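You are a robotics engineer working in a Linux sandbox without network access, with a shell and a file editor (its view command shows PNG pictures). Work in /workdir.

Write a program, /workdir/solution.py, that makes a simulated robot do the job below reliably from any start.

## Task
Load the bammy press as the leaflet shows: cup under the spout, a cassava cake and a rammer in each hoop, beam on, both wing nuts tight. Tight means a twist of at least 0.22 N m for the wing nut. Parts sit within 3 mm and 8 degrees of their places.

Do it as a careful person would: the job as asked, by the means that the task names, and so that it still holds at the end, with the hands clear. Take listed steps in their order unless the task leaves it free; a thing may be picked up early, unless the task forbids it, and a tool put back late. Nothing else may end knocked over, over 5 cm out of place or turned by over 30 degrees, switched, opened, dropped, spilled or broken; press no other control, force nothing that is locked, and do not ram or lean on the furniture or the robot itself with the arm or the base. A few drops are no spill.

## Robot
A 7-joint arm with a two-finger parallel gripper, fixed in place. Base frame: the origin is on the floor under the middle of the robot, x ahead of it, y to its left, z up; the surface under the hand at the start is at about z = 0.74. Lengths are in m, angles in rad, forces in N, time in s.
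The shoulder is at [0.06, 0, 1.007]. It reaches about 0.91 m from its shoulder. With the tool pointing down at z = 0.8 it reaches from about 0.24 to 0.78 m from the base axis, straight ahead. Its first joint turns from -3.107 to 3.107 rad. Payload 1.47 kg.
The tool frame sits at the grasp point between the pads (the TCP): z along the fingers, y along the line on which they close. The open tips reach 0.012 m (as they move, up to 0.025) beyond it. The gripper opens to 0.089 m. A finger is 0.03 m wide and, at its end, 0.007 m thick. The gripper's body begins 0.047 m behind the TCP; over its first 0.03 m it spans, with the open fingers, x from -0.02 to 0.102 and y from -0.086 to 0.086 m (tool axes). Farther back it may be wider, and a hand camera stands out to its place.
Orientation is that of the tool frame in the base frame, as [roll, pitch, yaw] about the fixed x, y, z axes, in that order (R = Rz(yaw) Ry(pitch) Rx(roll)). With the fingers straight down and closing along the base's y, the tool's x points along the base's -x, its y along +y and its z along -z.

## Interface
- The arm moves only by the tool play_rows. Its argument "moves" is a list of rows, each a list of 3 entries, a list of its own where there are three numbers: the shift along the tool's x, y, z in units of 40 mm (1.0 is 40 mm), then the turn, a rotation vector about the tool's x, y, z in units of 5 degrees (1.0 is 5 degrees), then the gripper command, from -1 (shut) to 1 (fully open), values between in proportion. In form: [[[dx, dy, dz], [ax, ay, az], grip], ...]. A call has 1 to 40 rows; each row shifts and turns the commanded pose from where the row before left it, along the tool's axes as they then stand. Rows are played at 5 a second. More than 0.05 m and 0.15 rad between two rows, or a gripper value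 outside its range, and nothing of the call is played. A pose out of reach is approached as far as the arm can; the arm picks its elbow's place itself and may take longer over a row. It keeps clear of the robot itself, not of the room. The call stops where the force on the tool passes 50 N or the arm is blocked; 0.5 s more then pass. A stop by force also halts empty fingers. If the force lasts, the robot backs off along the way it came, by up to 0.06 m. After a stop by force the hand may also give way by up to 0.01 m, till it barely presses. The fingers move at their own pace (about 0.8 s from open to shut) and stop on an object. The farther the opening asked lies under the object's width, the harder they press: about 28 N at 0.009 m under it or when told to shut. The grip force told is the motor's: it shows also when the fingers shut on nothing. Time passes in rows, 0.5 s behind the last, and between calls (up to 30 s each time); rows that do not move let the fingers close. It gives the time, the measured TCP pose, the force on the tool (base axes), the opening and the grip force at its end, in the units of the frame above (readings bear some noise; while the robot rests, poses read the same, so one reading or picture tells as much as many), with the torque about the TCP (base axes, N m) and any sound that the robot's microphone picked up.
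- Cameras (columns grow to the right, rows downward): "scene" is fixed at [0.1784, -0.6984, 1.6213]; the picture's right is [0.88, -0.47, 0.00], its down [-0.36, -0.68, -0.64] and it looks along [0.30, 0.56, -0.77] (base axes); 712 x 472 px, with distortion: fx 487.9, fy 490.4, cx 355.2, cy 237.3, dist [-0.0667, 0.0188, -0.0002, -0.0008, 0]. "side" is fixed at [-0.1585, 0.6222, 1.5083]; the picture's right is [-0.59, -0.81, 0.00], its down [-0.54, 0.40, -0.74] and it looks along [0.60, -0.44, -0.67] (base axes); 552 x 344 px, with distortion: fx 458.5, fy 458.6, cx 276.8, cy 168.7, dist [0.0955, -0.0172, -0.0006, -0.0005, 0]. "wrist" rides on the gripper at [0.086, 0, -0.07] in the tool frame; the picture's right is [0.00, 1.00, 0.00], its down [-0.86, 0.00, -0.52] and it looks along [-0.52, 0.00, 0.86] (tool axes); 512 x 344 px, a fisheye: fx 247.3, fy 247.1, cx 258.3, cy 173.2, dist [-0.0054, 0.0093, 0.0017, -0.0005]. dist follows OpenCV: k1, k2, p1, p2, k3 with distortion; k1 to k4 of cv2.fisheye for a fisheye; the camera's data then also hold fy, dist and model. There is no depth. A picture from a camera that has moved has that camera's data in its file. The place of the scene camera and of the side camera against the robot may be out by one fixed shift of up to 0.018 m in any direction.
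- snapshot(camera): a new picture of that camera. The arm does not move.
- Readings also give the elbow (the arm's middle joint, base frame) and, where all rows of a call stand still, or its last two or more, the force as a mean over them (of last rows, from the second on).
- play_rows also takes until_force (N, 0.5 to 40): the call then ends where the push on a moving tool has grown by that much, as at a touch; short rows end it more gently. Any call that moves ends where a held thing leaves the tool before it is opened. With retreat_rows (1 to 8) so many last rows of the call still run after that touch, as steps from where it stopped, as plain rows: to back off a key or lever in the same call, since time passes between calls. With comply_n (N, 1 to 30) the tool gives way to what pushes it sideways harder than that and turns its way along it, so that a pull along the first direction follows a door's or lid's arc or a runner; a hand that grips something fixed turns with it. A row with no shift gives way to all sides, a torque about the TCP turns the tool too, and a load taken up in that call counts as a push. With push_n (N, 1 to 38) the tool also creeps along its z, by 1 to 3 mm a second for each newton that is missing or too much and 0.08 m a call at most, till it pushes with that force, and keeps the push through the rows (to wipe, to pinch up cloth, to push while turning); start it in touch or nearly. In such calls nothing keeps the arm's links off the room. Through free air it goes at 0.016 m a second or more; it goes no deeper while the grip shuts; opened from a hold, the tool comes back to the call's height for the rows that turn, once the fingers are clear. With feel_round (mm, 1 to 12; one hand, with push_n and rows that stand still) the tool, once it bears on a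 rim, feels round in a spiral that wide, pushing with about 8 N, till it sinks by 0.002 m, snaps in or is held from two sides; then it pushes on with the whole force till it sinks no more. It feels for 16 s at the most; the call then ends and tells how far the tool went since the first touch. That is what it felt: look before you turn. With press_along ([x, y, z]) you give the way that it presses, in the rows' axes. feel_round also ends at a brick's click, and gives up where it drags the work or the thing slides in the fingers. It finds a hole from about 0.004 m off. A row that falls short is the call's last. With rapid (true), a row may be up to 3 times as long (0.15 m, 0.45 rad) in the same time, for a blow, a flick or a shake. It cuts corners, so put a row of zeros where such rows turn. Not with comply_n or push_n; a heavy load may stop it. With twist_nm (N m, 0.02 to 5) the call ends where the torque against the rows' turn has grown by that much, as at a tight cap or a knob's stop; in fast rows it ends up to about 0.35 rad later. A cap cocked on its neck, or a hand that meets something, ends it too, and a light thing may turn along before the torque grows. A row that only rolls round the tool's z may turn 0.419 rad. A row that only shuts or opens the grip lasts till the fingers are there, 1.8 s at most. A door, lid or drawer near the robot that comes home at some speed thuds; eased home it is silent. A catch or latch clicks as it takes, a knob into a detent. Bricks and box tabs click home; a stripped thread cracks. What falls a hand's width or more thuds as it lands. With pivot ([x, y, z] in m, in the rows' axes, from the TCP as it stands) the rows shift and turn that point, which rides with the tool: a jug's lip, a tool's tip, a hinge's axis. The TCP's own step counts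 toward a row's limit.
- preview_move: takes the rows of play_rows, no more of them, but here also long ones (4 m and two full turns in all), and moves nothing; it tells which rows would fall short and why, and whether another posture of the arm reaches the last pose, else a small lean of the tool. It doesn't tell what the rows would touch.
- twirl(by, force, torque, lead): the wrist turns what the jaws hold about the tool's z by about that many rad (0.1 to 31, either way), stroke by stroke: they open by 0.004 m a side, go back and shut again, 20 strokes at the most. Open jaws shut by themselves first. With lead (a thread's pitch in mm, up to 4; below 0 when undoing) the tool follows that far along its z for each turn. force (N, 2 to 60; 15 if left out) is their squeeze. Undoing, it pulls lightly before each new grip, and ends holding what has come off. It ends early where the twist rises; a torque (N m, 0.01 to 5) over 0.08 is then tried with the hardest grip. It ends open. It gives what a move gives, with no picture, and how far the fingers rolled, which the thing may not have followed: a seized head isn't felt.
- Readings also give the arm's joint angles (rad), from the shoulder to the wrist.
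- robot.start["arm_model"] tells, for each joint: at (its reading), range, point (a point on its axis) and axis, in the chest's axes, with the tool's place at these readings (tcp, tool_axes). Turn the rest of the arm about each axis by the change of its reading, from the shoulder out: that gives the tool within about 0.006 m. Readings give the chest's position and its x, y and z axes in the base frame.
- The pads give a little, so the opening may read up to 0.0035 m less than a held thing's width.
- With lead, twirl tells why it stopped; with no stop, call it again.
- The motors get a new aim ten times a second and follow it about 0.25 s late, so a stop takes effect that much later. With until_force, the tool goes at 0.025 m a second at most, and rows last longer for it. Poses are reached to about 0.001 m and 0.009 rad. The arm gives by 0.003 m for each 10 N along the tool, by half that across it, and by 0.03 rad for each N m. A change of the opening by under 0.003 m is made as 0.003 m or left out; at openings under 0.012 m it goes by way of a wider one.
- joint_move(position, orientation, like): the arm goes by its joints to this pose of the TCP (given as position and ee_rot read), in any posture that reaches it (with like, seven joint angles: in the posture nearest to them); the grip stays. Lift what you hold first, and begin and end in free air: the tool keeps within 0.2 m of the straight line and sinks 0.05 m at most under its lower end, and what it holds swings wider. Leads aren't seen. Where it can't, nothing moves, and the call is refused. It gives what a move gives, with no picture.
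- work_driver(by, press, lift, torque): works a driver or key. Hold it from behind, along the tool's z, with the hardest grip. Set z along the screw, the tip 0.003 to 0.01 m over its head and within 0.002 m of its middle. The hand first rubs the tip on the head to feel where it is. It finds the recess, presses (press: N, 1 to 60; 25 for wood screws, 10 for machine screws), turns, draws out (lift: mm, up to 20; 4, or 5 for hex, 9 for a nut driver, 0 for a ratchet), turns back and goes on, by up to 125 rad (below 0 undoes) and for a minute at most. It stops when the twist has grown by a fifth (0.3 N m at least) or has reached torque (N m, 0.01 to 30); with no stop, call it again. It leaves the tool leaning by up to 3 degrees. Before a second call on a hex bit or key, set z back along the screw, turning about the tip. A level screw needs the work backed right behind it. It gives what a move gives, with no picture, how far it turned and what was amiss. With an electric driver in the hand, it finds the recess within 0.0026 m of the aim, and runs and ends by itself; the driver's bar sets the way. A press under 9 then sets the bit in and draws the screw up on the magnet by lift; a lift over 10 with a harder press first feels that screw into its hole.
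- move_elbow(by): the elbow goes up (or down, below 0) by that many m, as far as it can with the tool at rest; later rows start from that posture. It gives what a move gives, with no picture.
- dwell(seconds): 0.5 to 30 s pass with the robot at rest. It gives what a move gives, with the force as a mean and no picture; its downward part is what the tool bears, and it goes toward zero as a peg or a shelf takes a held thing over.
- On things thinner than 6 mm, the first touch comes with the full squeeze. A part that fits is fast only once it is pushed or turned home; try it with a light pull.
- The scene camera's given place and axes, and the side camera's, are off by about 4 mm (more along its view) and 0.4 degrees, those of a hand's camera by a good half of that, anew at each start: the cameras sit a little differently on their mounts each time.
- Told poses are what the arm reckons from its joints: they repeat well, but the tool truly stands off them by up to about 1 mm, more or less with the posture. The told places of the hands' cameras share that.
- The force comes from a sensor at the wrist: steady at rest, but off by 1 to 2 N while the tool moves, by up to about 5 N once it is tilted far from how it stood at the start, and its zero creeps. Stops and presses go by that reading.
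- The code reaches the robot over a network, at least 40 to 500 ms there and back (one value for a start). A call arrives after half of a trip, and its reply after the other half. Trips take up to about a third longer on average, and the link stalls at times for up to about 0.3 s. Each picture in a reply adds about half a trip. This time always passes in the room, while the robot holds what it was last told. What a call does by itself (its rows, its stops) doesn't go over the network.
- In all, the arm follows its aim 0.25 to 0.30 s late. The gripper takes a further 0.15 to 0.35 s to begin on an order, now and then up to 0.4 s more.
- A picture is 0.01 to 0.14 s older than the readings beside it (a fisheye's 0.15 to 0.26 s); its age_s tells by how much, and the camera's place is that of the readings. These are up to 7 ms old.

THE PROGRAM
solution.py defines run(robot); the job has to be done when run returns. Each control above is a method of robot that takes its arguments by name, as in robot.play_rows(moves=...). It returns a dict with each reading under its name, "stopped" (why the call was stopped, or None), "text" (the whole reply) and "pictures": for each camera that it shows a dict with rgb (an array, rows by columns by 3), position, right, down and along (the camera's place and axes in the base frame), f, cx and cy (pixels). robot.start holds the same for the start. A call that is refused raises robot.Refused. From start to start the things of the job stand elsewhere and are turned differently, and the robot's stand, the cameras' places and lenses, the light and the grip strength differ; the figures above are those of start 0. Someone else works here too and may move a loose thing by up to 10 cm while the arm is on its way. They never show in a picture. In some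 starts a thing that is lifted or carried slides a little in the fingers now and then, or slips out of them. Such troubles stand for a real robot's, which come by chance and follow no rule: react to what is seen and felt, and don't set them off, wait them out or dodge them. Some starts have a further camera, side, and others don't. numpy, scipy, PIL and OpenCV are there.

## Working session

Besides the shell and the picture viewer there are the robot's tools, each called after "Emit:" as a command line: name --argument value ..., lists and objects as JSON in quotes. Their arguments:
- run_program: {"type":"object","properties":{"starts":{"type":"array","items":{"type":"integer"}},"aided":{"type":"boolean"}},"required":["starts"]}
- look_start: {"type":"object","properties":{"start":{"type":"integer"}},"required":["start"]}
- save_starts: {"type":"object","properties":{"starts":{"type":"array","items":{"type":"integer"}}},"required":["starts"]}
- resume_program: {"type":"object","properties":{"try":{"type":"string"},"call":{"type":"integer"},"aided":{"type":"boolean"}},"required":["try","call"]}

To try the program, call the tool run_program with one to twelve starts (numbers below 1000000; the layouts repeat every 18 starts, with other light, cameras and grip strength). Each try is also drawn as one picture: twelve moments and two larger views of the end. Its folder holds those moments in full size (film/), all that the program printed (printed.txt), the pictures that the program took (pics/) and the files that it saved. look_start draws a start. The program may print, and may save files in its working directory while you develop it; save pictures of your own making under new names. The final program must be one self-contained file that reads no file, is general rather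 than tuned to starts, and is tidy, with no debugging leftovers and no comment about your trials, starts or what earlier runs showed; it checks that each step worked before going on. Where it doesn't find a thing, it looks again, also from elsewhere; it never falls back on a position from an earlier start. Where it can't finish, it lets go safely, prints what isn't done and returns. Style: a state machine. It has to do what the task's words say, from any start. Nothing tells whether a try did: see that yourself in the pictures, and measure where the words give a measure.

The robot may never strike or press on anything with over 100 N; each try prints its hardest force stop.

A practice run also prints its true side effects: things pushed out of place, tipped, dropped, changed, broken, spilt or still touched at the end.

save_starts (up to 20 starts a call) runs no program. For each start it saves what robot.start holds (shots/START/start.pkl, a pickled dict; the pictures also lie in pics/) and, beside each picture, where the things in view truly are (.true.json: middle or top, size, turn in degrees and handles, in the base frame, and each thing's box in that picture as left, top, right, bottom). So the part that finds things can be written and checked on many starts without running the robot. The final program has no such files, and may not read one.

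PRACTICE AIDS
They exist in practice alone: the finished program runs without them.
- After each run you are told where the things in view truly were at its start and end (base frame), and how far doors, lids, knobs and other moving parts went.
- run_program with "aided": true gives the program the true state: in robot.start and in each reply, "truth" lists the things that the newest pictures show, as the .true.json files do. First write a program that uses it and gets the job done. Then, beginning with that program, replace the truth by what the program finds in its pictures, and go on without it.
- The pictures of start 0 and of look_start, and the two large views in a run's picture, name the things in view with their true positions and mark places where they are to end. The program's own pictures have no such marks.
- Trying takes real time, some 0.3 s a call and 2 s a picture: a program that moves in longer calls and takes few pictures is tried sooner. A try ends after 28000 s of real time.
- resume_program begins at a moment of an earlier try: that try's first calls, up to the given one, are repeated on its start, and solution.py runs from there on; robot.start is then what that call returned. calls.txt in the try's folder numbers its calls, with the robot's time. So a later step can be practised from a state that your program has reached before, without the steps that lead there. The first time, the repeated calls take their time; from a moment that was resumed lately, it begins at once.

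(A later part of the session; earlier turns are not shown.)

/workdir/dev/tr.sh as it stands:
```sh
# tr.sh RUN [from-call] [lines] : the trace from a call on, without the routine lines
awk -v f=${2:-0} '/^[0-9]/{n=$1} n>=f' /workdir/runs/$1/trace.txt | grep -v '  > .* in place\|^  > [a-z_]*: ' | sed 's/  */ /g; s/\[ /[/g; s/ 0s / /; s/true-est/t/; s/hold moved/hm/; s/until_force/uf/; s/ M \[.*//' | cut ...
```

```bash
cd /workdir; sh dev/tr.sh 031_start62 353 70 | grep -v 'choose->\|survey->\|heard\|recover->\|locate->APP\|approach->TAKE\|take->\|set_aside->' | cut -c1-125 | head -34; grep -a calibrate runs/031_start62/trace.txt | cut -c1-150; sh dev/tr.sh 031_start62 560 200 | grep -v 'choose->\|survey->\|heard\|recover->\| hm ' | cut -c1-125 | tail -22
```

```text
 p73 hm [-0.1 0.1 -1. ] mm [-0. 3.7 0. ] deg e0.46 4 sc 0.46 | t [-2. -0.2 0.7] tilt 6
 p74 hm [1. 0.1 0.1] mm [-0. 3.3 0. ] deg e0.48 3 sc 0.48 | t [-1. 0. 0.4] tilt 7
 stop {'uf': 3} short by 4.7 F [-0.1, -0.5, -0.3]
362 p74 insert->START_THREAD 1s 
369 p74 start_thread->SET_ASIDE 
 stop {'uf': 3} short by 1.3 F [0.3, -0.3, 0.1]
 p77 hm [0.2 0.1 0.1] mm [-0. 0.8 -0. ] deg e0.61 1 sc 0.61 | t [-0.1 0.6 0.5] tilt 0
 p78 hm [-0.3 0. -0.8] mm [-0. -0. 0.] deg e0.51 0 sc 0.51 | t [-0.9 0.4 0.5] tilt 4
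 stop {'uf': 3} short by 3.4 F [0.2, -0.3, 0.4]
392 p78 insert->START_THREAD 
396 p78 start_thread->BRING 
 p79 hm [-0.5 -0. -0.1] mm [-0. -0. 0.] deg e0.55 0 sc 0.55 | t [-1.6 -0.4 1. ] tilt 6
 stop {'uf': 3} short by 2.5 F [0.3, -0.1, 0.7]
401 p79 insert->START_THREAD 
405 p79 start_thread->SET_ASIDE 
 p82 hm [0.1 0.1 0.2] mm [-0. -0. 0.] deg e0.61 0 sc 0.61 | t [0.3 0.5 -0.4] tilt 0
 p83 hm [0. 0. -0.1] mm [-0. -0. 0.] deg e0.60 1 sc 0.60 | t [-0.8 0.2 0.3] tilt 1
 stop {'uf': 3} short by 2.7 F [0.3, -0.3, -0.3]
429 p83 insert->START_THREAD 
 stop {'uf': 7} short by -15.0 F [0.0, -1.0, -1.9]
433 p83 start_thread->TIGHTEN 
 stop {'twist_nm': 0.13} short by 0.1 F [-0.2, -0.8, -0.1]
 > wing nut turned to 0.52 N m
437 p83 tighten->VERIFY 
519 p84 verify->CHOOSE wing nut [366.4 475. 899.6] tilt 0 sc 0.52 | t [0. -0. -0.4] tilt 0 off goal [0.2 0.6 0. ]
527 p85 approach->MAKE_ROOM wing nut [471.2 280.3 760.1] tilt 121 sc 0.42 | t [0.3 -0.3 -0.9] tilt 124
527 p85 make_room->DRAG 
 stop {'uf': 2.5} short by 7.4 F [-0.2, -0.7, 0.0]
527 p85 drag->LOCATE 1s 
532 p86 locate->SEARCH 1s wing nut [446.4 305. 760.1] tilt 121 sc 0.00 | t [24. -25. -0.9] tilt 124
536 p89 search->LOCATE 2s wing nut [470.9 280.1 758.6] tilt 122 sc 0.38 | t [-0.4 -0.3 0.7] tilt 124
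548 p90 approach->MAKE_ROOM wing nut [470.9 280.1 758.7] tilt 122 sc 0.39 | t [-0.5 -0.2 0.7] tilt 124
548 p90 make_room->DRAG 
 stop {'uf': 2.5} short by 10.2 F [-0.3, -0.8, -0.2]
33 p18 calibrate->TAKE_STOCK 1s press [454.6 386.1 739.1] sc 0.55 mount [1.9 1.5 7. ] mm [-0.1  0.  -0. ] deg offset [-1.6  0.7 -0.6] leaflet [ 76.8 1
647 p111 make_room->DRAG 
 stop {'uf': 2.5} short by 8.6 F [0.1, -1.0, 0.2]
647 p111 drag->LOCATE 
652 p112 locate->SEARCH 1s wing nut [445.9 304.7 758.8] tilt 122 sc 0.00 | t [24.5 -24.9 0.5] tilt 124
657 p115 search->LOCATE 2s wing nut [470.2 279.9 758.7] tilt 123 sc 0.32 | t [0.2 -0.2 0.6] tilt 124
667 p116 locate->APPROACH 2s wing nut [470.4 279.9 759.1] tilt 122 sc 0.37 | t [-0. -0.1 0.3] tilt 124
670 p116 approach->MAKE_ROOM wing nut [470.4 279.9 759.1] tilt 122 sc 0.37 | t [-0. -0.1 0.3] tilt 124
670 p116 make_room->DRAG 
670 p116 drag !! no way to take the wing nut
705 p127 take_stock->CHOOSE 23s oard:0.41 cake:0.72 cake:0.65 cake:0.59 mmer:0.61 mmer:0.47 mmer:0.47 hoop:0.56 hoop:0.46 hoo
705 p128 locate->APPROACH 1s wing nut [470.4 280. 759.7] tilt 122 sc 0.42 | t [0.1 -0.1 -0.3] tilt 124
709 p128 approach->MAKE_ROOM wing nut [470.4 280. 759.7] tilt 122 sc 0.42 | t [0.1 -0.1 -0.3] tilt 124
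709 p128 make_room->DRAG 
709 p128 drag !! no way to take the wing nut
711 p129 locate->APPROACH 1s wing nut [470.8 279.1 759.1] tilt 117 sc 0.33 | t [-0.4 0.7 0.2] tilt 124
715 p129 approach->MAKE_ROOM wing nut [470.8 279.1 759.1] tilt 117 sc 0.33 | t [-0.4 0.7 0.2] tilt 124
715 p129 make_room->DRAG 
 stop {'uf': 2.5} short by 10.0 F [0.3, -0.9, 0.2]
715 p129 drag->LOCATE 
720 p129 locate->FINISH wing nut [446.1 303.8 759.1] tilt 117 sc 0.00 | t [24.4 -24. 0.2] tilt 124
 > not done: drain board, hoop, hoop, hoop, cake, cake, cake, rammer, rammer, rammer, wing nut
720 p130 finish->DONE 
```

```bash
cd /workdir; ls; ls dev; wc -l dev/*.py | tail -40; cat dev/build.sh; ps aux | grep python | head
```

```text
dev
pics
runs
shots
solution.py
start0
tools.py
v
base.py
build.sh
cam0.py
drops.sh
ed.py
geom.py
head.py
job.py
kin.py
lib.py
models.py
odd.sh
par.sh
plan.py
press.pkl
rig.py
shape.py
tr.sh
vision.py
world.py
x_cake.py
x_col.py
x_cons.py
x_det.py
x_dims.py
x_drops.py
x_e.py
x_find.py
x_fuzz.py
x_hand.py
x_harness.py
x_held.py
x_l.py
x_model0.py
x_nut.py
x_nut2.py
x_nutdet.py
x_ortho.py
x_parts.py
x_parts2.py
x_press.py
x_rec.py
x_resume.py
x_s15.py
x_slide.py
x_stock.py
x_stress.py
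x_stress2.py
x_t.py
    13 dev/head.py
   587 dev/job.py
   100 dev/kin.py
   110 dev/lib.py
   145 dev/models.py
   297 dev/plan.py
   105 dev/rig.py
    92 dev/shape.py
   311 dev/vision.py
   156 dev/world.py
    33 dev/x_cake.py
    28 dev/x_col.py
    19 dev/x_cons.py
    20 dev/x_det.py
    62 dev/x_dims.py
    17 dev/x_drops.py
   188 dev/x_e.py
    12 dev/x_find.py
    55 dev/x_fuzz.py
     7 dev/x_hand.py
    44 dev/x_harness.py
    16 dev/x_held.py
     9 dev/x_l.py
     1 dev/x_model0.py
    11 dev/x_nut.py
    11 dev/x_nut2.py
    17 dev/x_nutdet.py
     9 dev/x_ortho.py
    14 dev/x_parts.py
    45 dev/x_parts2.py
    21 dev/x_press.py
    70 dev/x_rec.py
    25 dev/x_resume.py
     9 dev/x_s15.py
    14 dev/x_slide.py
    15 dev/x_stock.py
    21 dev/x_stress.py
    28 dev/x_stress2.py
     6 dev/x_t.py
  2884 total
cd /workdir/dev
cat head.py geom.py shape.py models.py vision.py world.py plan.py rig.py job.py > ../solution.py
[ "$1" = final ] || cat x_rec.py >> ../solution.py
python -c "import ast;ast.parse(open('/workdir/solution.py').read())"
agent    12595  0.0  0.0   4320  2644 ?        S    09:44   0:00 grep python
```

```bash
cd /workdir/dev; cat job.py
```

```text
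@dataclass(eq=False)
class Slot:
    """A place in the press. Heights are those of the thing above where it is to end."""
    kind: Kind
    base: "Slot | None"
    at: tuple
    entry: float            # here it first could touch
    bottom: float = -0.003  # the hand goes no deeper than this
    force: float = 5.0      # a push of so many newtons ends the way down
    thing: "Thing | None" = None
    tries: int = 0
    setbacks: int = 0


def slots_in_order():
    board = Slot(BOARD, None, (0, 0, BED_TOP), ROD_TOP - BED_TOP, force=8)
    hoops = [Slot(HOOP, board, (x, 0, BOARD_TOP - BED_TOP), 0.005) for x in SEATS]
    cakes = [Slot(CAKE, hoop, (0, 0, 0), HOOP.height, 0.028, 2) for hoop in hoops]
    rammers = [Slot(RAMMER, hoop, (0, 0, CAKE.height), HOOP.height - CAKE.height, 0.001, 2.5) for hoop in hoops]
    beam = Slot(BEAM, None, (0, 0, POST_TOP), ROD_TOP - POST_TOP, force=8)
    seat = POST_TOP + BEAM.height
    nuts = [Slot(NUT, None, (x, 0, seat), ROD_TOP - seat, ROD_TOP - seat - 0.005, 3) for x in (-ROD_X, ROD_X)]
    return [Slot(CUP, None, (0, RING_Y, PLATE_TOP), 0.007), board, *hoops, *cakes, *rammers, beam, *nuts]


class State(Enum):
    SURVEY = auto()
    CALIBRATE = auto()
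    TAKE_STOCK = auto()
    CHOOSE = auto()
    LOCATE = auto()
    SEARCH = auto()
    APPROACH = auto()
    MAKE_ROOM = auto()
    DRAG = auto()
    TAKE = auto()
    SET_ASIDE = auto()
    BRING = auto()
    INSERT = auto()
    EASE_DOWN = auto()
    LEVEL = auto()
    START_THREAD = auto()
    TIGHTEN = auto()
    VERIFY = auto()
    INSPECT = auto()
    RECOVER = auto()
    FINISH = auto()
    DONE = auto()


class Job:
    def __init__(self, robot):
        self.robot, self.rig = robot, Rig(robot)
        self.slots = slots_in_order()
        self.world = self.planner = None
        self.views = []       # the latest survey
        self.sights = []      # close pictures of the thing in question
        self.searched = []    # the pictures in which a search has just found it
        self.slot = self.thing = self.grasp = self.hold = self.target = None
        self.direct = False
        self.surveys = self.setbacks = 0

    def run(self):
        state = State.SURVEY
        while state is not State.DONE:
            try:
                state = getattr(self, state.name.lower())()
            except (Setback, self.robot.Refused) as trouble:
                print(f"{state.name.lower()}: {trouble}")
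                state = {State.RECOVER: State.FINISH, State.FINISH: State.DONE}.get(state, State.RECOVER)

    # Moving and looking

    def travel(self, tool):
        rig, load = self.rig, None if self.hold is None else (self.thing.kind.shape, self.hold)
        path = self.planner.path(rig.aim, rig.wrist, tool, max(rig.width, rig.opening), load)
        if path is None:
            raise Setback("no free way")
        rig.follow(path, 0.03 if load else 0.046)
        if apart(rig.pose, tool)[0] > 0.003:
            rig.follow([tool], 0.02)
        if apart(rig.pose, tool)[0] > 0.02:
            raise Setback("the arm fell short")

    def rise(self, by):
        self.rig.follow([shifted(self.rig.aim, UP * by)], 0.02)

    def look_at(self, point, distance, **wishes):
        tool = self.planner.viewpoint(point, distance, **wishes)
        if tool is None:
            raise Setback("no place to look from")
        self.travel(tool)
        self.right_elbow()
        if self.rig.opening < WIDE:
            self.rig.jaws(WIDE)
        return self.rig.look()

    def right_elbow(self):
        """Bring the elbow back on top, where the planner reckons with it."""
        rig = self.rig
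        now = np.array(rig.reading["joint angles"])
        if abs(now[2]) > 0.25:
            qs = np.linspace(now, rig.arm.solve(rig.aim)[0][0], 12)
            if all(min(self.planner.room(tool, q, WIDE), self.planner.over_table(tool, WIDE)) > 0.02
                   for tool, q in zip(rig.arm.forward(qs)[0], qs)):
                with suppress(self.robot.Refused):
                    rig.swing(rig.aim)

    def goal(self, slot):
        base = self.world.press if slot.base is None else slot.base.thing
        return frame(self.world.press.pose[:3, :3], carry(base.pose, slot.at))

    def holding(self):
        """Whether the fingers feel the thing. A lying nut may turn in them, so any firm hold of it will do."""
        width, force = self.rig.width, self.rig.reading["finger_force"]
        if self.thing.kind is CAKE:
            return width < self.grasp.width and (force > 0.5 or self.rig.wait()["finger_force"] > 0.5)
        any_hold = self.thing.kind is NUT and self.thing.tilt > 0.5 and width > 0.012
        return force > 8 and (any_hold or abs(width - self.grasp.width) < 0.004)

    def check_hold(self):
        """Make sure that the thing is still in the hand and see how it has slid there. A cake is only felt."""
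        hold = self.hold if self.thing.kind is CAKE else held_pose(self.rig.look(), self.thing.kind, self.hold)
        if hold is None or not self.holding():
            raise Setback(f"the {self.thing.kind.name} is not in the hand as it should be")
        self.hold = hold

    def let_go(self, margin):
        """Open the hand and note where the thing should now be."""
        self.thing = Thing(self.thing.kind, self.rig.pose @ self.hold)
        self.rig.jaws(min(WIDE, self.grasp.width + 2 * margin))
        self.hold = None

    # States

    def survey(self):
        rig = self.rig
        self.surveys += 1
        if self.surveys > 6:
            return State.FINISH
        skew = 0.2 * ((self.surveys + 1) % 3 - 2) if self.surveys > 1 else 0.0
        stations = [(a, 0.56, 0.54) for a in np.linspace(-1.35, 1.35, 7)] + [(a, 0.38, 0.26) for a in np.linspace(1.1, -1.1, 4)]
        self.views = []
        for azimuth, radius, lean in stations:
            target = [*(rig.arm.shoulder + about_z(azimuth + skew)[:, 0] * radius)[:2], TABLE]
            tool = looking(target, 0.4, azimuth + skew, lean)
            if self.planner is None or self.views:
                rig.swing(tool)
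            else:
                self.travel(tool)
            if rig.opening < WIDE:
                rig.jaws(WIDE)
            self.views.append(rig.look())
        if self.planner is not None:
            return State.TAKE_STOCK
        table_map = TableMap(self.views, TABLE)
        rig.camera.grey = table_map.grey
        finds = [sharpen(best_views(self.views, t.middle, (), 4) or self.views, t, FLAT)
                 for t in sweep(self.views, PRESS, table_map.spots(step=2), rest_turns(PRESS, [0]))]
        press = max(finds, key=lambda t: t.score, default=None)
        if press is None or press.score < PRESS.doubtful / 2:
            return State.SURVEY
        self.world = World(table_map, press)
        self.world.leaflet = self.find_leaflet()
        self.planner = Planner(rig.arm, self.world)
        return State.CALIBRATE

    def find_leaflet(self):
        """The leaflet stands behind the press and faces the same way."""
        press = self.world.press
        shifts = lattice(np.arange(-0.15, 0.15, 0.004), np.arange(-0.09, 0.09, 0.004), [0]) @ press.pose[:3, :3].T
        guesses = []
        for angle in np.arange(-8, 9) * 0.02:
            pose = press.pose @ frame(about_z(angle), (0, 0.17, 0))
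            scores = edge_scores(best_views(self.views, pose[:3, 3], [press]), LEAFLET, pose, shifts, [press], 0.003)
            guesses.append((scores.max(), shifted(pose, shifts[scores.argmax()])))
        return Thing(LEAFLET, *max(guesses, key=lambda g: g[0])[::-1])

    def calibrate(self):
        """Pictures of the press from all round tell where it stands and how the camera sits on the hand."""
        world, views = self.world, []
        front = heading(world.press.pose[:3, 1])
        for x, side, lean in ((0.1, 2.3, 0), (0.1, 1.2, 0.45), (0.08, 0, 0.75), (0, 0, 0), (-0.08, 0, 0.75), (-0.1, -1.2, 0.45), (-0.1, -2.3, 0)):
            target = carry(world.press.pose, (x, -0.02, 0.07))
            views.append(self.look_at(target, 0.24, side=front + side, lean=lean, slack=(0, 0.3, -0.3)))
        world.press = fit(views, world.press, (0.01, 0.01, 0.002, 0, 0, 0.03), (), (10, 8, 6, 4, 3, 2, 1.5, 1.5), calibrate=True)
        if world.press.score < PRESS.doubtful:
            self.world = self.planner = None
            return State.SURVEY
        self.views += views
        return State.TAKE_STOCK

    def missing(self, kind):
        wanted = sum(slot.kind is kind and slot.thing is None for slot in self.slots)
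        return wanted - sum(thing.kind is kind for thing in self.world.loose)

    def lodged(self, views, kind):
        """Things of the kind now due that have got into an open slot, or part of the way in."""
        slots = [slot for slot in self.slots if kind is slot.kind is self.slot.kind is not CAKE and slot.thing is None]
        finds = [self.world.on_way_down(views, kind, self.goal(slot), slot.entry) for slot in slots]
        return [thing for thing in finds if thing.score > kind.doubtful + 0.05]

    def take_stock(self):
        world = self.world
        world.loose = self.lodged(self.views, self.slot.kind) if self.slot else []
        strictness = 1.0 if self.surveys < 3 else 0.75
        for toppled in (False, True):
            for kind in (BOARD, BEAM, CAKE, RAMMER, NUT, CUP, HOOP):
                if self.missing(kind) > 0:
                    spots = world.floor(world.map.spots(step=1 + kind.long))
                    spots = spots if toppled else spots[spots[:, 2] < world.table + 0.001]
                    tilts = kind.rests if toppled or kind is NUT else [0]
                    world.loose += world.detect(self.views, kind, spots, tilts, self.missing(kind), strictness=strictness)
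        world.map.vouch([thing for thing in world.others() if thing.score > 0.4])
        return State.CHOOSE

    def choose(self):
        self.slot = next((slot for slot in self.slots if slot.thing is None), None)
        if self.slot is None:
            return State.INSPECT
        things = [thing for thing in self.world.loose if thing.kind is self.slot.kind]
        if not things:
            return State.SURVEY
        self.thing = min(things, key=lambda t: t.tilt + np.linalg.norm(t.middle - self.world.press.middle))
        return State.LOCATE

    def replace(self, thing):
        """Note a new sighting of the thing in question."""
        self.world.loose = [t for t in self.world.loose if t is not self.thing] + [thing] * (thing is not None)
        self.thing = thing or self.thing

    def locate(self):
        self.slot.tries += 1
        if self.slot.tries > MOST_TRIES:
            return State.FINISH
        kind = self.thing.kind
        side = self.planner.outward(self.thing.middle) + (0.5, 0, 0, -0.5)[self.slot.tries % 4]
        self.sights, self.searched = self.searched, []
        self.sights.append(self.look_at(self.thing.middle, 0.27 if kind.long else 0.2, side=side))
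        finds = [self.world.settle(self.sights, self.thing)]
        if not kind.long:
            spots = self.world.floor(self.world.map.spots(self.thing.middle, 0.02))
            finds += self.world.detect(self.sights, kind, spots, kind.rests, 1, self.thing)
        found = max(finds, key=lambda t: t.merit)
        if found.score < kind.doubtful + (0.05 if self.slot.tries < 4 else -0.04):
            return State.SEARCH
        self.replace(found)
        for slot in self.slots:
            if kind is slot.kind is self.slot.kind and slot.thing is None and self.sits_in(slot):
                self.slot = slot
                self.replace(None)
                return {CAKE: State.LEVEL, NUT: State.TIGHTEN}.get(kind, State.VERIFY)
        return State.APPROACH

    def sits_in(self, slot):
        """Whether the thing in question is in this slot already; a cake in its hoop or a nut on its rod counts at any height."""
        thing, goal = self.thing, self.goal(slot)
        aside, above = np.linalg.norm((thing.middle - goal[:3, 3])[:2]), thing.pose[2, 3] - goal[2, 3]
        if thing.kind is CAKE:
            return aside < 0.012
        if thing.kind is NUT:
            return aside < 0.004 and thing.tilt < 0.25
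        if thing.kind is RAMMER:
            return aside < 0.004 and abs(above) < 0.004 and thing.tilt < 0.12
        return aside < 0.0025 and abs(above) < 0.002 and thing.tilt < 0.06

    def search(self):
        """The thing is not where it was: look round that place, from above and from both sides."""
        world, kind, last = self.world, self.thing.kind, self.thing.middle
        self.replace(None)
        last[2] = world.table
        views = [self.look_at(last, 0.33)]
        side = self.planner.outward(last)
        views += [self.look_at(last, 0.33, side=side + aside, lean=0.2) for aside in (-1.3, 1.3)]
        for slot in self.slots:
            if kind is slot.kind is self.slot.kind is CAKE and slot.thing is None:
                if any(shows_cake(view, self.goal(slot)[:3, 3] + UP * CAKE.height) for view in views):
                    self.slot = slot
                    return State.LEVEL
        spots = world.floor(world.map.spots(last, 0.25, 1 + kind.long))
        found = self.lodged(views, kind) or world.detect(views, kind, spots, kind.rests, 1)
        if not found or found[0].score < kind.doubtful + 0.1 and self.slot.tries % 4 == 3:
            return State.SURVEY
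        self.replace(found[0])
        if kind is NUT and self.slot.tries % 6 == 0 and self.thing.bottom < world.table + 0.005:
            return State.DRAG
        self.searched = views
        return State.LOCATE

    def plan_grasp(self):
        grasps, wanted = self.planner.grasps(self.thing), self.thing.kind is self.slot.kind
        self.grasp = self.planner.direct(self.thing, grasps, self.slot, self.goal(self.slot)) if wanted else None
        self.direct = self.grasp is not None
        self.grasp = self.grasp or self.planner.staging(self.thing, grasps)
        return self.grasp is not None

    def approach(self):
        """Go over the thing and make sure of its place in a second picture."""
        if not self.plan_grasp():
            return State.MAKE_ROOM
        self.travel(shifted(self.grasp.tool, UP * Planner.HOVER))
        view = self.rig.look()
        if self.world.settle([view], self.thing).edges < 0.25:
            return State.SEARCH
        found = self.world.settle(self.sights + [view], self.thing)
        moved = np.linalg.norm(found.middle - self.thing.middle)
        if found.edges < 0.25 or moved > 0.006:
            self.replace(found)
            return State.LOCATE
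        if moved < 0.0018 or found.edges > 0.8 * self.thing.edges:
            self.replace(found)
        return State.TAKE if self.plan_grasp() else State.MAKE_ROOM

    def make_room(self):
        """The fingers do not get at the thing: clear a loose neighbour away first, or else draw the thing into the open."""
        world, thing = self.world, self.thing
        gaps = {t: world.clearance(t.kind.shape, t.pose, [thing], 0.2) for t in world.loose if t is not thing}
        neighbours = sorted((t for t in gaps if gaps[t] < 0.05), key=gaps.get)
        if not neighbours or self.slot.tries % 5 == 0:
            return State.DRAG
        self.thing = neighbours[self.slot.tries // 4 % len(neighbours)]
        return State.LOCATE

    def drag(self):
        """Press shut fingers lightly on the thing and draw it along the table."""
        rig, thing = self.rig, self.thing
        plan = self.planner.dragging(thing)
        if plan is None:
            raise Setback(f"no way to take the {thing.kind.name}")
        tool, way = plan
        rig.jaws(0.0)
        self.travel(shifted(tool, UP * 0.02))
        if not rig.creep(shifted(tool, UP * -0.012), 0.001, until_force=2.5):
            raise Setback(f"the fingers missed the {thing.kind.name}")
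        rig.creep(shifted(rig.aim, way), 0.004, push_n=3, press_along=(-rig.aim[2, :3]).tolist())
        rig.aim = rig.pose
        self.rise(0.03)
        self.replace(Thing(thing.kind, shifted(thing.pose, way)))
        return State.LOCATE

    def take(self):
        rig, grasp, kind = self.rig, self.grasp, self.thing.kind
        if apart(rig.aim, shifted(grasp.tool, UP * Planner.HOVER))[1] > 0.2:
            self.travel(shifted(grasp.tool, UP * Planner.HOVER))
        rig.jaws(grasp.opening)
        rig.follow([shifted(grasp.tool, UP * Planner.HOVER)], 0.02)
        if rig.creep(grasp.tool, 0.004, until_force=4) and rig.pose[2, 3] > grasp.tool[2, 3] + 0.005:
            raise Setback("the fingers met something on the way down")
        for opening in (grasp.width - 0.005, grasp.width - 0.007) if kind is CAKE else [0.0]:
            rig.jaws(opening)
            if kind is CAKE:
                rig.wait_for_jaws()
            if self.holding():
                break
            rig.jaws(grasp.opening)
        else:
            raise Setback(f"the fingers missed the {kind.name}")
        self.hold = inv(rig.pose) @ self.thing.pose
        self.hold[1, 3] = grasp.hold[1, 3]
        self.replace(None)
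        self.rise(Planner.HOVER)
        if not self.direct:
            return State.SET_ASIDE
        self.check_hold()
        return State.BRING

    def set_aside(self):
        """Stand the held thing on a free place, as upright as the hand can."""
        kind, tool = self.thing.kind, self.planner.set_down(self.thing, self.hold, self.grasp.width)
        if tool is None:
            raise Setback("no free place to set it down")
        self.travel(shifted(tool, UP * 0.025))
        self.rig.creep(tool, 0.002, until_force=3)
        self.let_go(0.008)
        self.rise(Planner.HOVER)
        self.replace(self.planner.landed(kind, self.thing.pose))
        return State.LOCATE if kind is self.slot.kind else State.CHOOSE

    def bring(self):
        option = self.planner.delivery(self.slot, self.goal(self.slot), self.hold, self.grasp.width)
        if option is None:
            return State.SET_ASIDE
        self.target = option[1]
        self.travel(shifted(self.target @ inv(self.hold), UP * (self.slot.entry + 0.02)))
        return State.INSERT

    def aim_for(self, pose):
        """The aim that brings the held thing to this pose, allowing for how the arm missed its last aim."""
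        return pose @ inv(self.hold) @ inv(blend(self.rig.aim, self.rig.pose, 0.6)) @ self.rig.aim

    def insert(self):
        """Lower the thing into its slot; where it meets a rim, try again a little to one side."""
        rig, slot = self.rig, self.slot
        for along, across in [(0, 0), (0, 0), (1, 0), (-1, 0), (0, 1), (0, -1), (2, 0), (-2, 0), (1, 1), (-1, -1)]:
            self.check_hold()
            if apart(rig.pose @ self.hold, self.target)[1] > 0.05:
                option = self.planner.delivery(slot, self.goal(slot), self.hold, self.grasp.width)
                if option is None:
                    break
                self.target = option[1]
                self.travel(shifted(self.target @ inv(self.hold), UP * (slot.entry + 0.02)))
                self.check_hold()
            seat = self.aim_for(shifted(self.target, about_z(heading(rig.aim[:3, 1])) @ [across, along, 0] / 1000))
            rig.follow([shifted(seat, UP * (slot.entry + 0.005))], 0.01)
            inside = max(slot.bottom, slot.entry - 0.008)
            stopped = rig.creep(shifted(seat, UP * inside), 0.0015, until_force=slot.force)
            if slot.kind is NUT and rig.pose[2, 3] - seat[2, 3] < slot.entry + 0.003:
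                return State.START_THREAD
            if slot.kind.long and not stopped:
                return State.EASE_DOWN
            if not stopped and inside > slot.bottom:
                rig.creep(shifted(seat, UP * slot.bottom), 0.0025, until_force=slot.force)
            if rig.pose[2, 3] - seat[2, 3] - max(slot.bottom, 0) < (0.0025 if slot.kind in (HOOP, CUP) else 0.004):
                self.let_go(0.004)
                self.rise(0.03)
                return State.LEVEL if slot.kind is CAKE else State.VERIFY
            rig.follow([shifted(seat, UP * (slot.entry + 0.012))], 0.01)
        self.rise(0.02)
        return State.SET_ASIDE

    def ease_down(self):
        """The rods thicken below their threads and a hole may catch there: waggle the part past, and see that it stays level."""
        rig, slot = self.rig, self.slot
        step = ROD_STEP - slot.at[2]
        for attempt in range(6):
            seat = self.aim_for(self.target)
            rig.creep(shifted(seat, UP * (step + 0.002)), 0.002, until_force=15)
            strokes = [about_z(attempt + 1.2 * (i // 4))[:, 0] * (0.0017 if i % 4 < 2 else -0.0017) for i in range(32)] + [np.zeros(3)]
            rig.play([shifted(seat, stroke + UP * (step + 0.002 - 0.0065 * i / 32)) for i, stroke in enumerate(strokes)])
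            if slot.kind is BEAM:
                rig.creep(shifted(seat, UP * slot.bottom), 0.001, until_force=slot.force)
            self.check_hold()
            if abs((rig.pose @ self.hold)[2, 0]) < 0.009:
                if slot.kind is BOARD:
                    rig.creep(shifted(self.aim_for(self.target), UP * slot.bottom), 0.0025, until_force=slot.force)
                if (rig.pose @ self.hold)[2, 3] - self.target[2, 3] < 0.004:
                    self.let_go(0.004)
                    self.rise(max(0.03, slot.entry))
                    return State.VERIFY
        raise Setback(f"the {slot.kind.name} does not go down the rods")

    def level(self):
        """Reach into the hoop with shut fingers, to just above a flat cake; pat a cocked one down all round."""
        rig, goal = self.rig, self.goal(self.slot)
        along = heading(goal[:3, 0])
        side = along if math.cos(along - self.planner.outward(goal[:3, 3])) > 0 else along + np.pi
        middle = frame(hand(side), goal[:3, 3] + UP * (CAKE.height + 0.002 + fingertip(0.0)))
        rig.jaws(0.0)
        for attempt, (x, y) in enumerate([(0, 0), (0, 7), (0, 0), (0, -7), (0, 0), (4, 0), (0, 0), (-4, 0), (0, 0)]):
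            low = middle @ frame(p=(x / 1000, y / 1000, 0))
            self.travel(shifted(low, UP * 0.025))
            cocked = rig.creep(low, 0.001 if attempt else 0.0015, until_force=3.5)
            rig.follow([shifted(low, UP * 0.025)], 0.02)
            if not cocked and x == y == 0:
                self.thing = Thing(CAKE, goal)
                return State.VERIFY
        raise Setback("the cake does not lie flat")

    def start_thread(self):
        """Turn the nut once round under a light push; a light pull then tells whether the thread has it."""
        rig = self.rig
        angle = 2.6 - rig.wrist
        count = math.ceil(angle / 0.13)
        rig.play([rig.aim @ self.hold @ frame(about_z(-angle * (i + 1) / count)) @ inv(self.hold) for i in range(count)], push_n=4)
        rig.aim = seated = rig.pose
        if not rig.creep(shifted(seated, UP * 0.015), 0.001, until_force=7):
            self.rise(0.01)
            self.slot.tries += 1
            return State.SET_ASIDE if self.slot.tries % 3 == 0 else State.BRING
        rig.creep(seated, 0.002)
        self.let_go(0.006)
        return State.TIGHTEN

    def tighten(self):
        """Half-turn strokes by the flats of the wings until the twist rises, then small steps to a firm twist."""
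        rig, goal = self.rig, self.goal(self.slot)
        wings, height = heading(self.thing.pose[:3, 0]), self.thing.pose[2, 3] - goal[2, 3]
        outward, misses = self.planner.outward(goal[:3, 3]), 0
        if apart(rig.aim, goal)[0] > 0.06:
            rig.jaws(0.056)
            self.travel(frame(hand(outward - (outward - wings + 2.8) % np.pi + 2.8), goal[:3, 3] + UP * 0.07))
        for _ in range(30):
            wrist = (outward - wings + 2.8) % np.pi - 2.8
            rig.roll(wrist - (outward - heading(rig.aim[:3, 0]) + np.pi) % (2 * np.pi) + np.pi, 0.4)
            rig.aim = rig.pose
            start = frame(hand(outward - wrist), goal[:3, 3] + UP * (max(height, 0) + 0.0135 + fingertip(0.0044)))
            rig.creep(start, 0.004)
            idle = rig.wait()["torque"][2]
            rig.jaws(0.0)
            if not 0.002 < rig.width < 0.008:
                height, misses = height + (0.003 if rig.width > 0.005 else -0.003), misses + 1
                rig.jaws(0.056)
                if misses > 3:
                    raise Setback("the wings are not between the fingers")
                continue
            angle = 1.5 - wrist
            sink = PITCH * angle / (2 * np.pi)
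            if rig.creep(shifted(start, -UP * sink) @ frame(about_z(angle / 2)), 1, twist_nm=0.13) or \
                    rig.creep(shifted(start, -UP * sink) @ frame(about_z(angle)), 1, twist_nm=0.13):
                twists = [0.0]
                while len(twists) < 16 and min(twists[-2:]) < FIRM_TWIST:
                    rig.roll(0.04, 0.1)
                    twists.append(rig.reading["torque"][2] - idle)
                if min(twists[-2:]) >= FIRM_TWIST:
                    print(f"wing nut turned to {twists[-1]:.2f} N m")
                    self.thing = Thing(NUT, frame(about_z(heading(rig.pose[:3, 0])), goal[:3, 3]))
                    rig.jaws(0.056)
                    self.rise(0.04)
                    return State.VERIFY
            wings, height = heading(rig.pose[:3, 0]), max(0.0, height - sink)
            self.thing = Thing(NUT, frame(about_z(wings), goal[:3, 3] + UP * height))
            rig.jaws(0.056)
        raise Setback("the wing nut does not come tight")

    def verify(self):
        world, slot, goal = self.world, self.slot, self.goal(self.slot)
        placed = Thing(slot.kind, frame(about_z(heading(self.thing.pose[:3, 0])), goal[:3, 3]))
        world.placed.append(placed)
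        try:
            view = self.look_at(placed.middle, 0.27 if slot.kind.long else 0.2)
        finally:
            world.placed.remove(placed)
        screens = [slot.base.thing] if slot.kind is RAMMER else [world.press]
        found = placed if slot.kind is CAKE else sharpen([view], placed, (0.003, 0.003, 0.0003, 0, 0, 0.02), screens)
        seen = shows_cake(view, goal[:3, 3] + UP * CAKE.height) if slot.kind is CAKE else found.score > slot.kind.doubtful
        if not seen or apart(found.pose, placed.pose)[0] > 0.003:
            print(f"the {slot.kind.name} is not in its place")
            return State.SEARCH
        slot.thing = found
        world.placed.append(found)
        self.surveys = 0
        print(f"{slot.kind.name} in place")
        return State.CHOOSE

    def inspect(self):
        """A last look at the parts that are not hidden under the beam."""
        world = self.world
        view = self.look_at(world.press.middle, 0.3, lean=0.8)
        for slot in self.slots:
            if slot.kind in (CUP, BOARD, BEAM, NUT):
                screens = [thing for thing in [world.press] + world.placed if thing is not slot.thing]
                if fit([view], slot.thing, (0.001, 0.001, 0.0003, 0, 0, 0.05), screens).edges < 0.15:
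                    print(f"the {slot.kind.name} is no longer seen in its place")
                    slot.thing = None
        return State.FINISH

    def recover(self):
        """After a setback: free the hand, rise, and look for the thing again."""
        rig = self.rig
        self.setbacks += 1
        if self.setbacks > 2 * MOST_TRIES:
            return State.FINISH
        rig.wait()
        rig.aim = rig.pose
        if self.slot is None:
            return State.SURVEY
        self.slot.setbacks += 1
        lifted, gripping = self.hold is not None, rig.width > 0.003 and rig.reading["finger_force"] > 0.8
        if lifted and gripping:
            return State.SET_ASIDE
        if lifted:
            self.let_go(0.008)
        elif gripping:
            rig.jaws(min(WIDE, max(0.056, rig.width + 0.01)))
        self.rise(np.clip(self.world.table + 0.2 - rig.aim[2, 3], 0.03, 0.06))
        if lifted:
            return State.SEARCH
        return State.LOCATE if self.slot.setbacks % 2 else State.SURVEY

    def finish(self):
        rig = self.rig
        undone = [slot.kind.name for slot in self.slots if slot.thing is None]
        print("not done: " + ", ".join(undone) if undone else "the press is loaded")
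        if self.hold is not None:
            with suppress(Setback):
                rig.creep(shifted(rig.aim, UP * (self.world.table - rig.aim[2, 3])), 0.003, until_force=3)
            self.let_go(0.008)
            self.rise(0.05)
        if self.planner is not None:
            self.look_at(self.world.press.middle, 0.42)
        return State.DONE


def run(robot):
    Job(robot).run()
```

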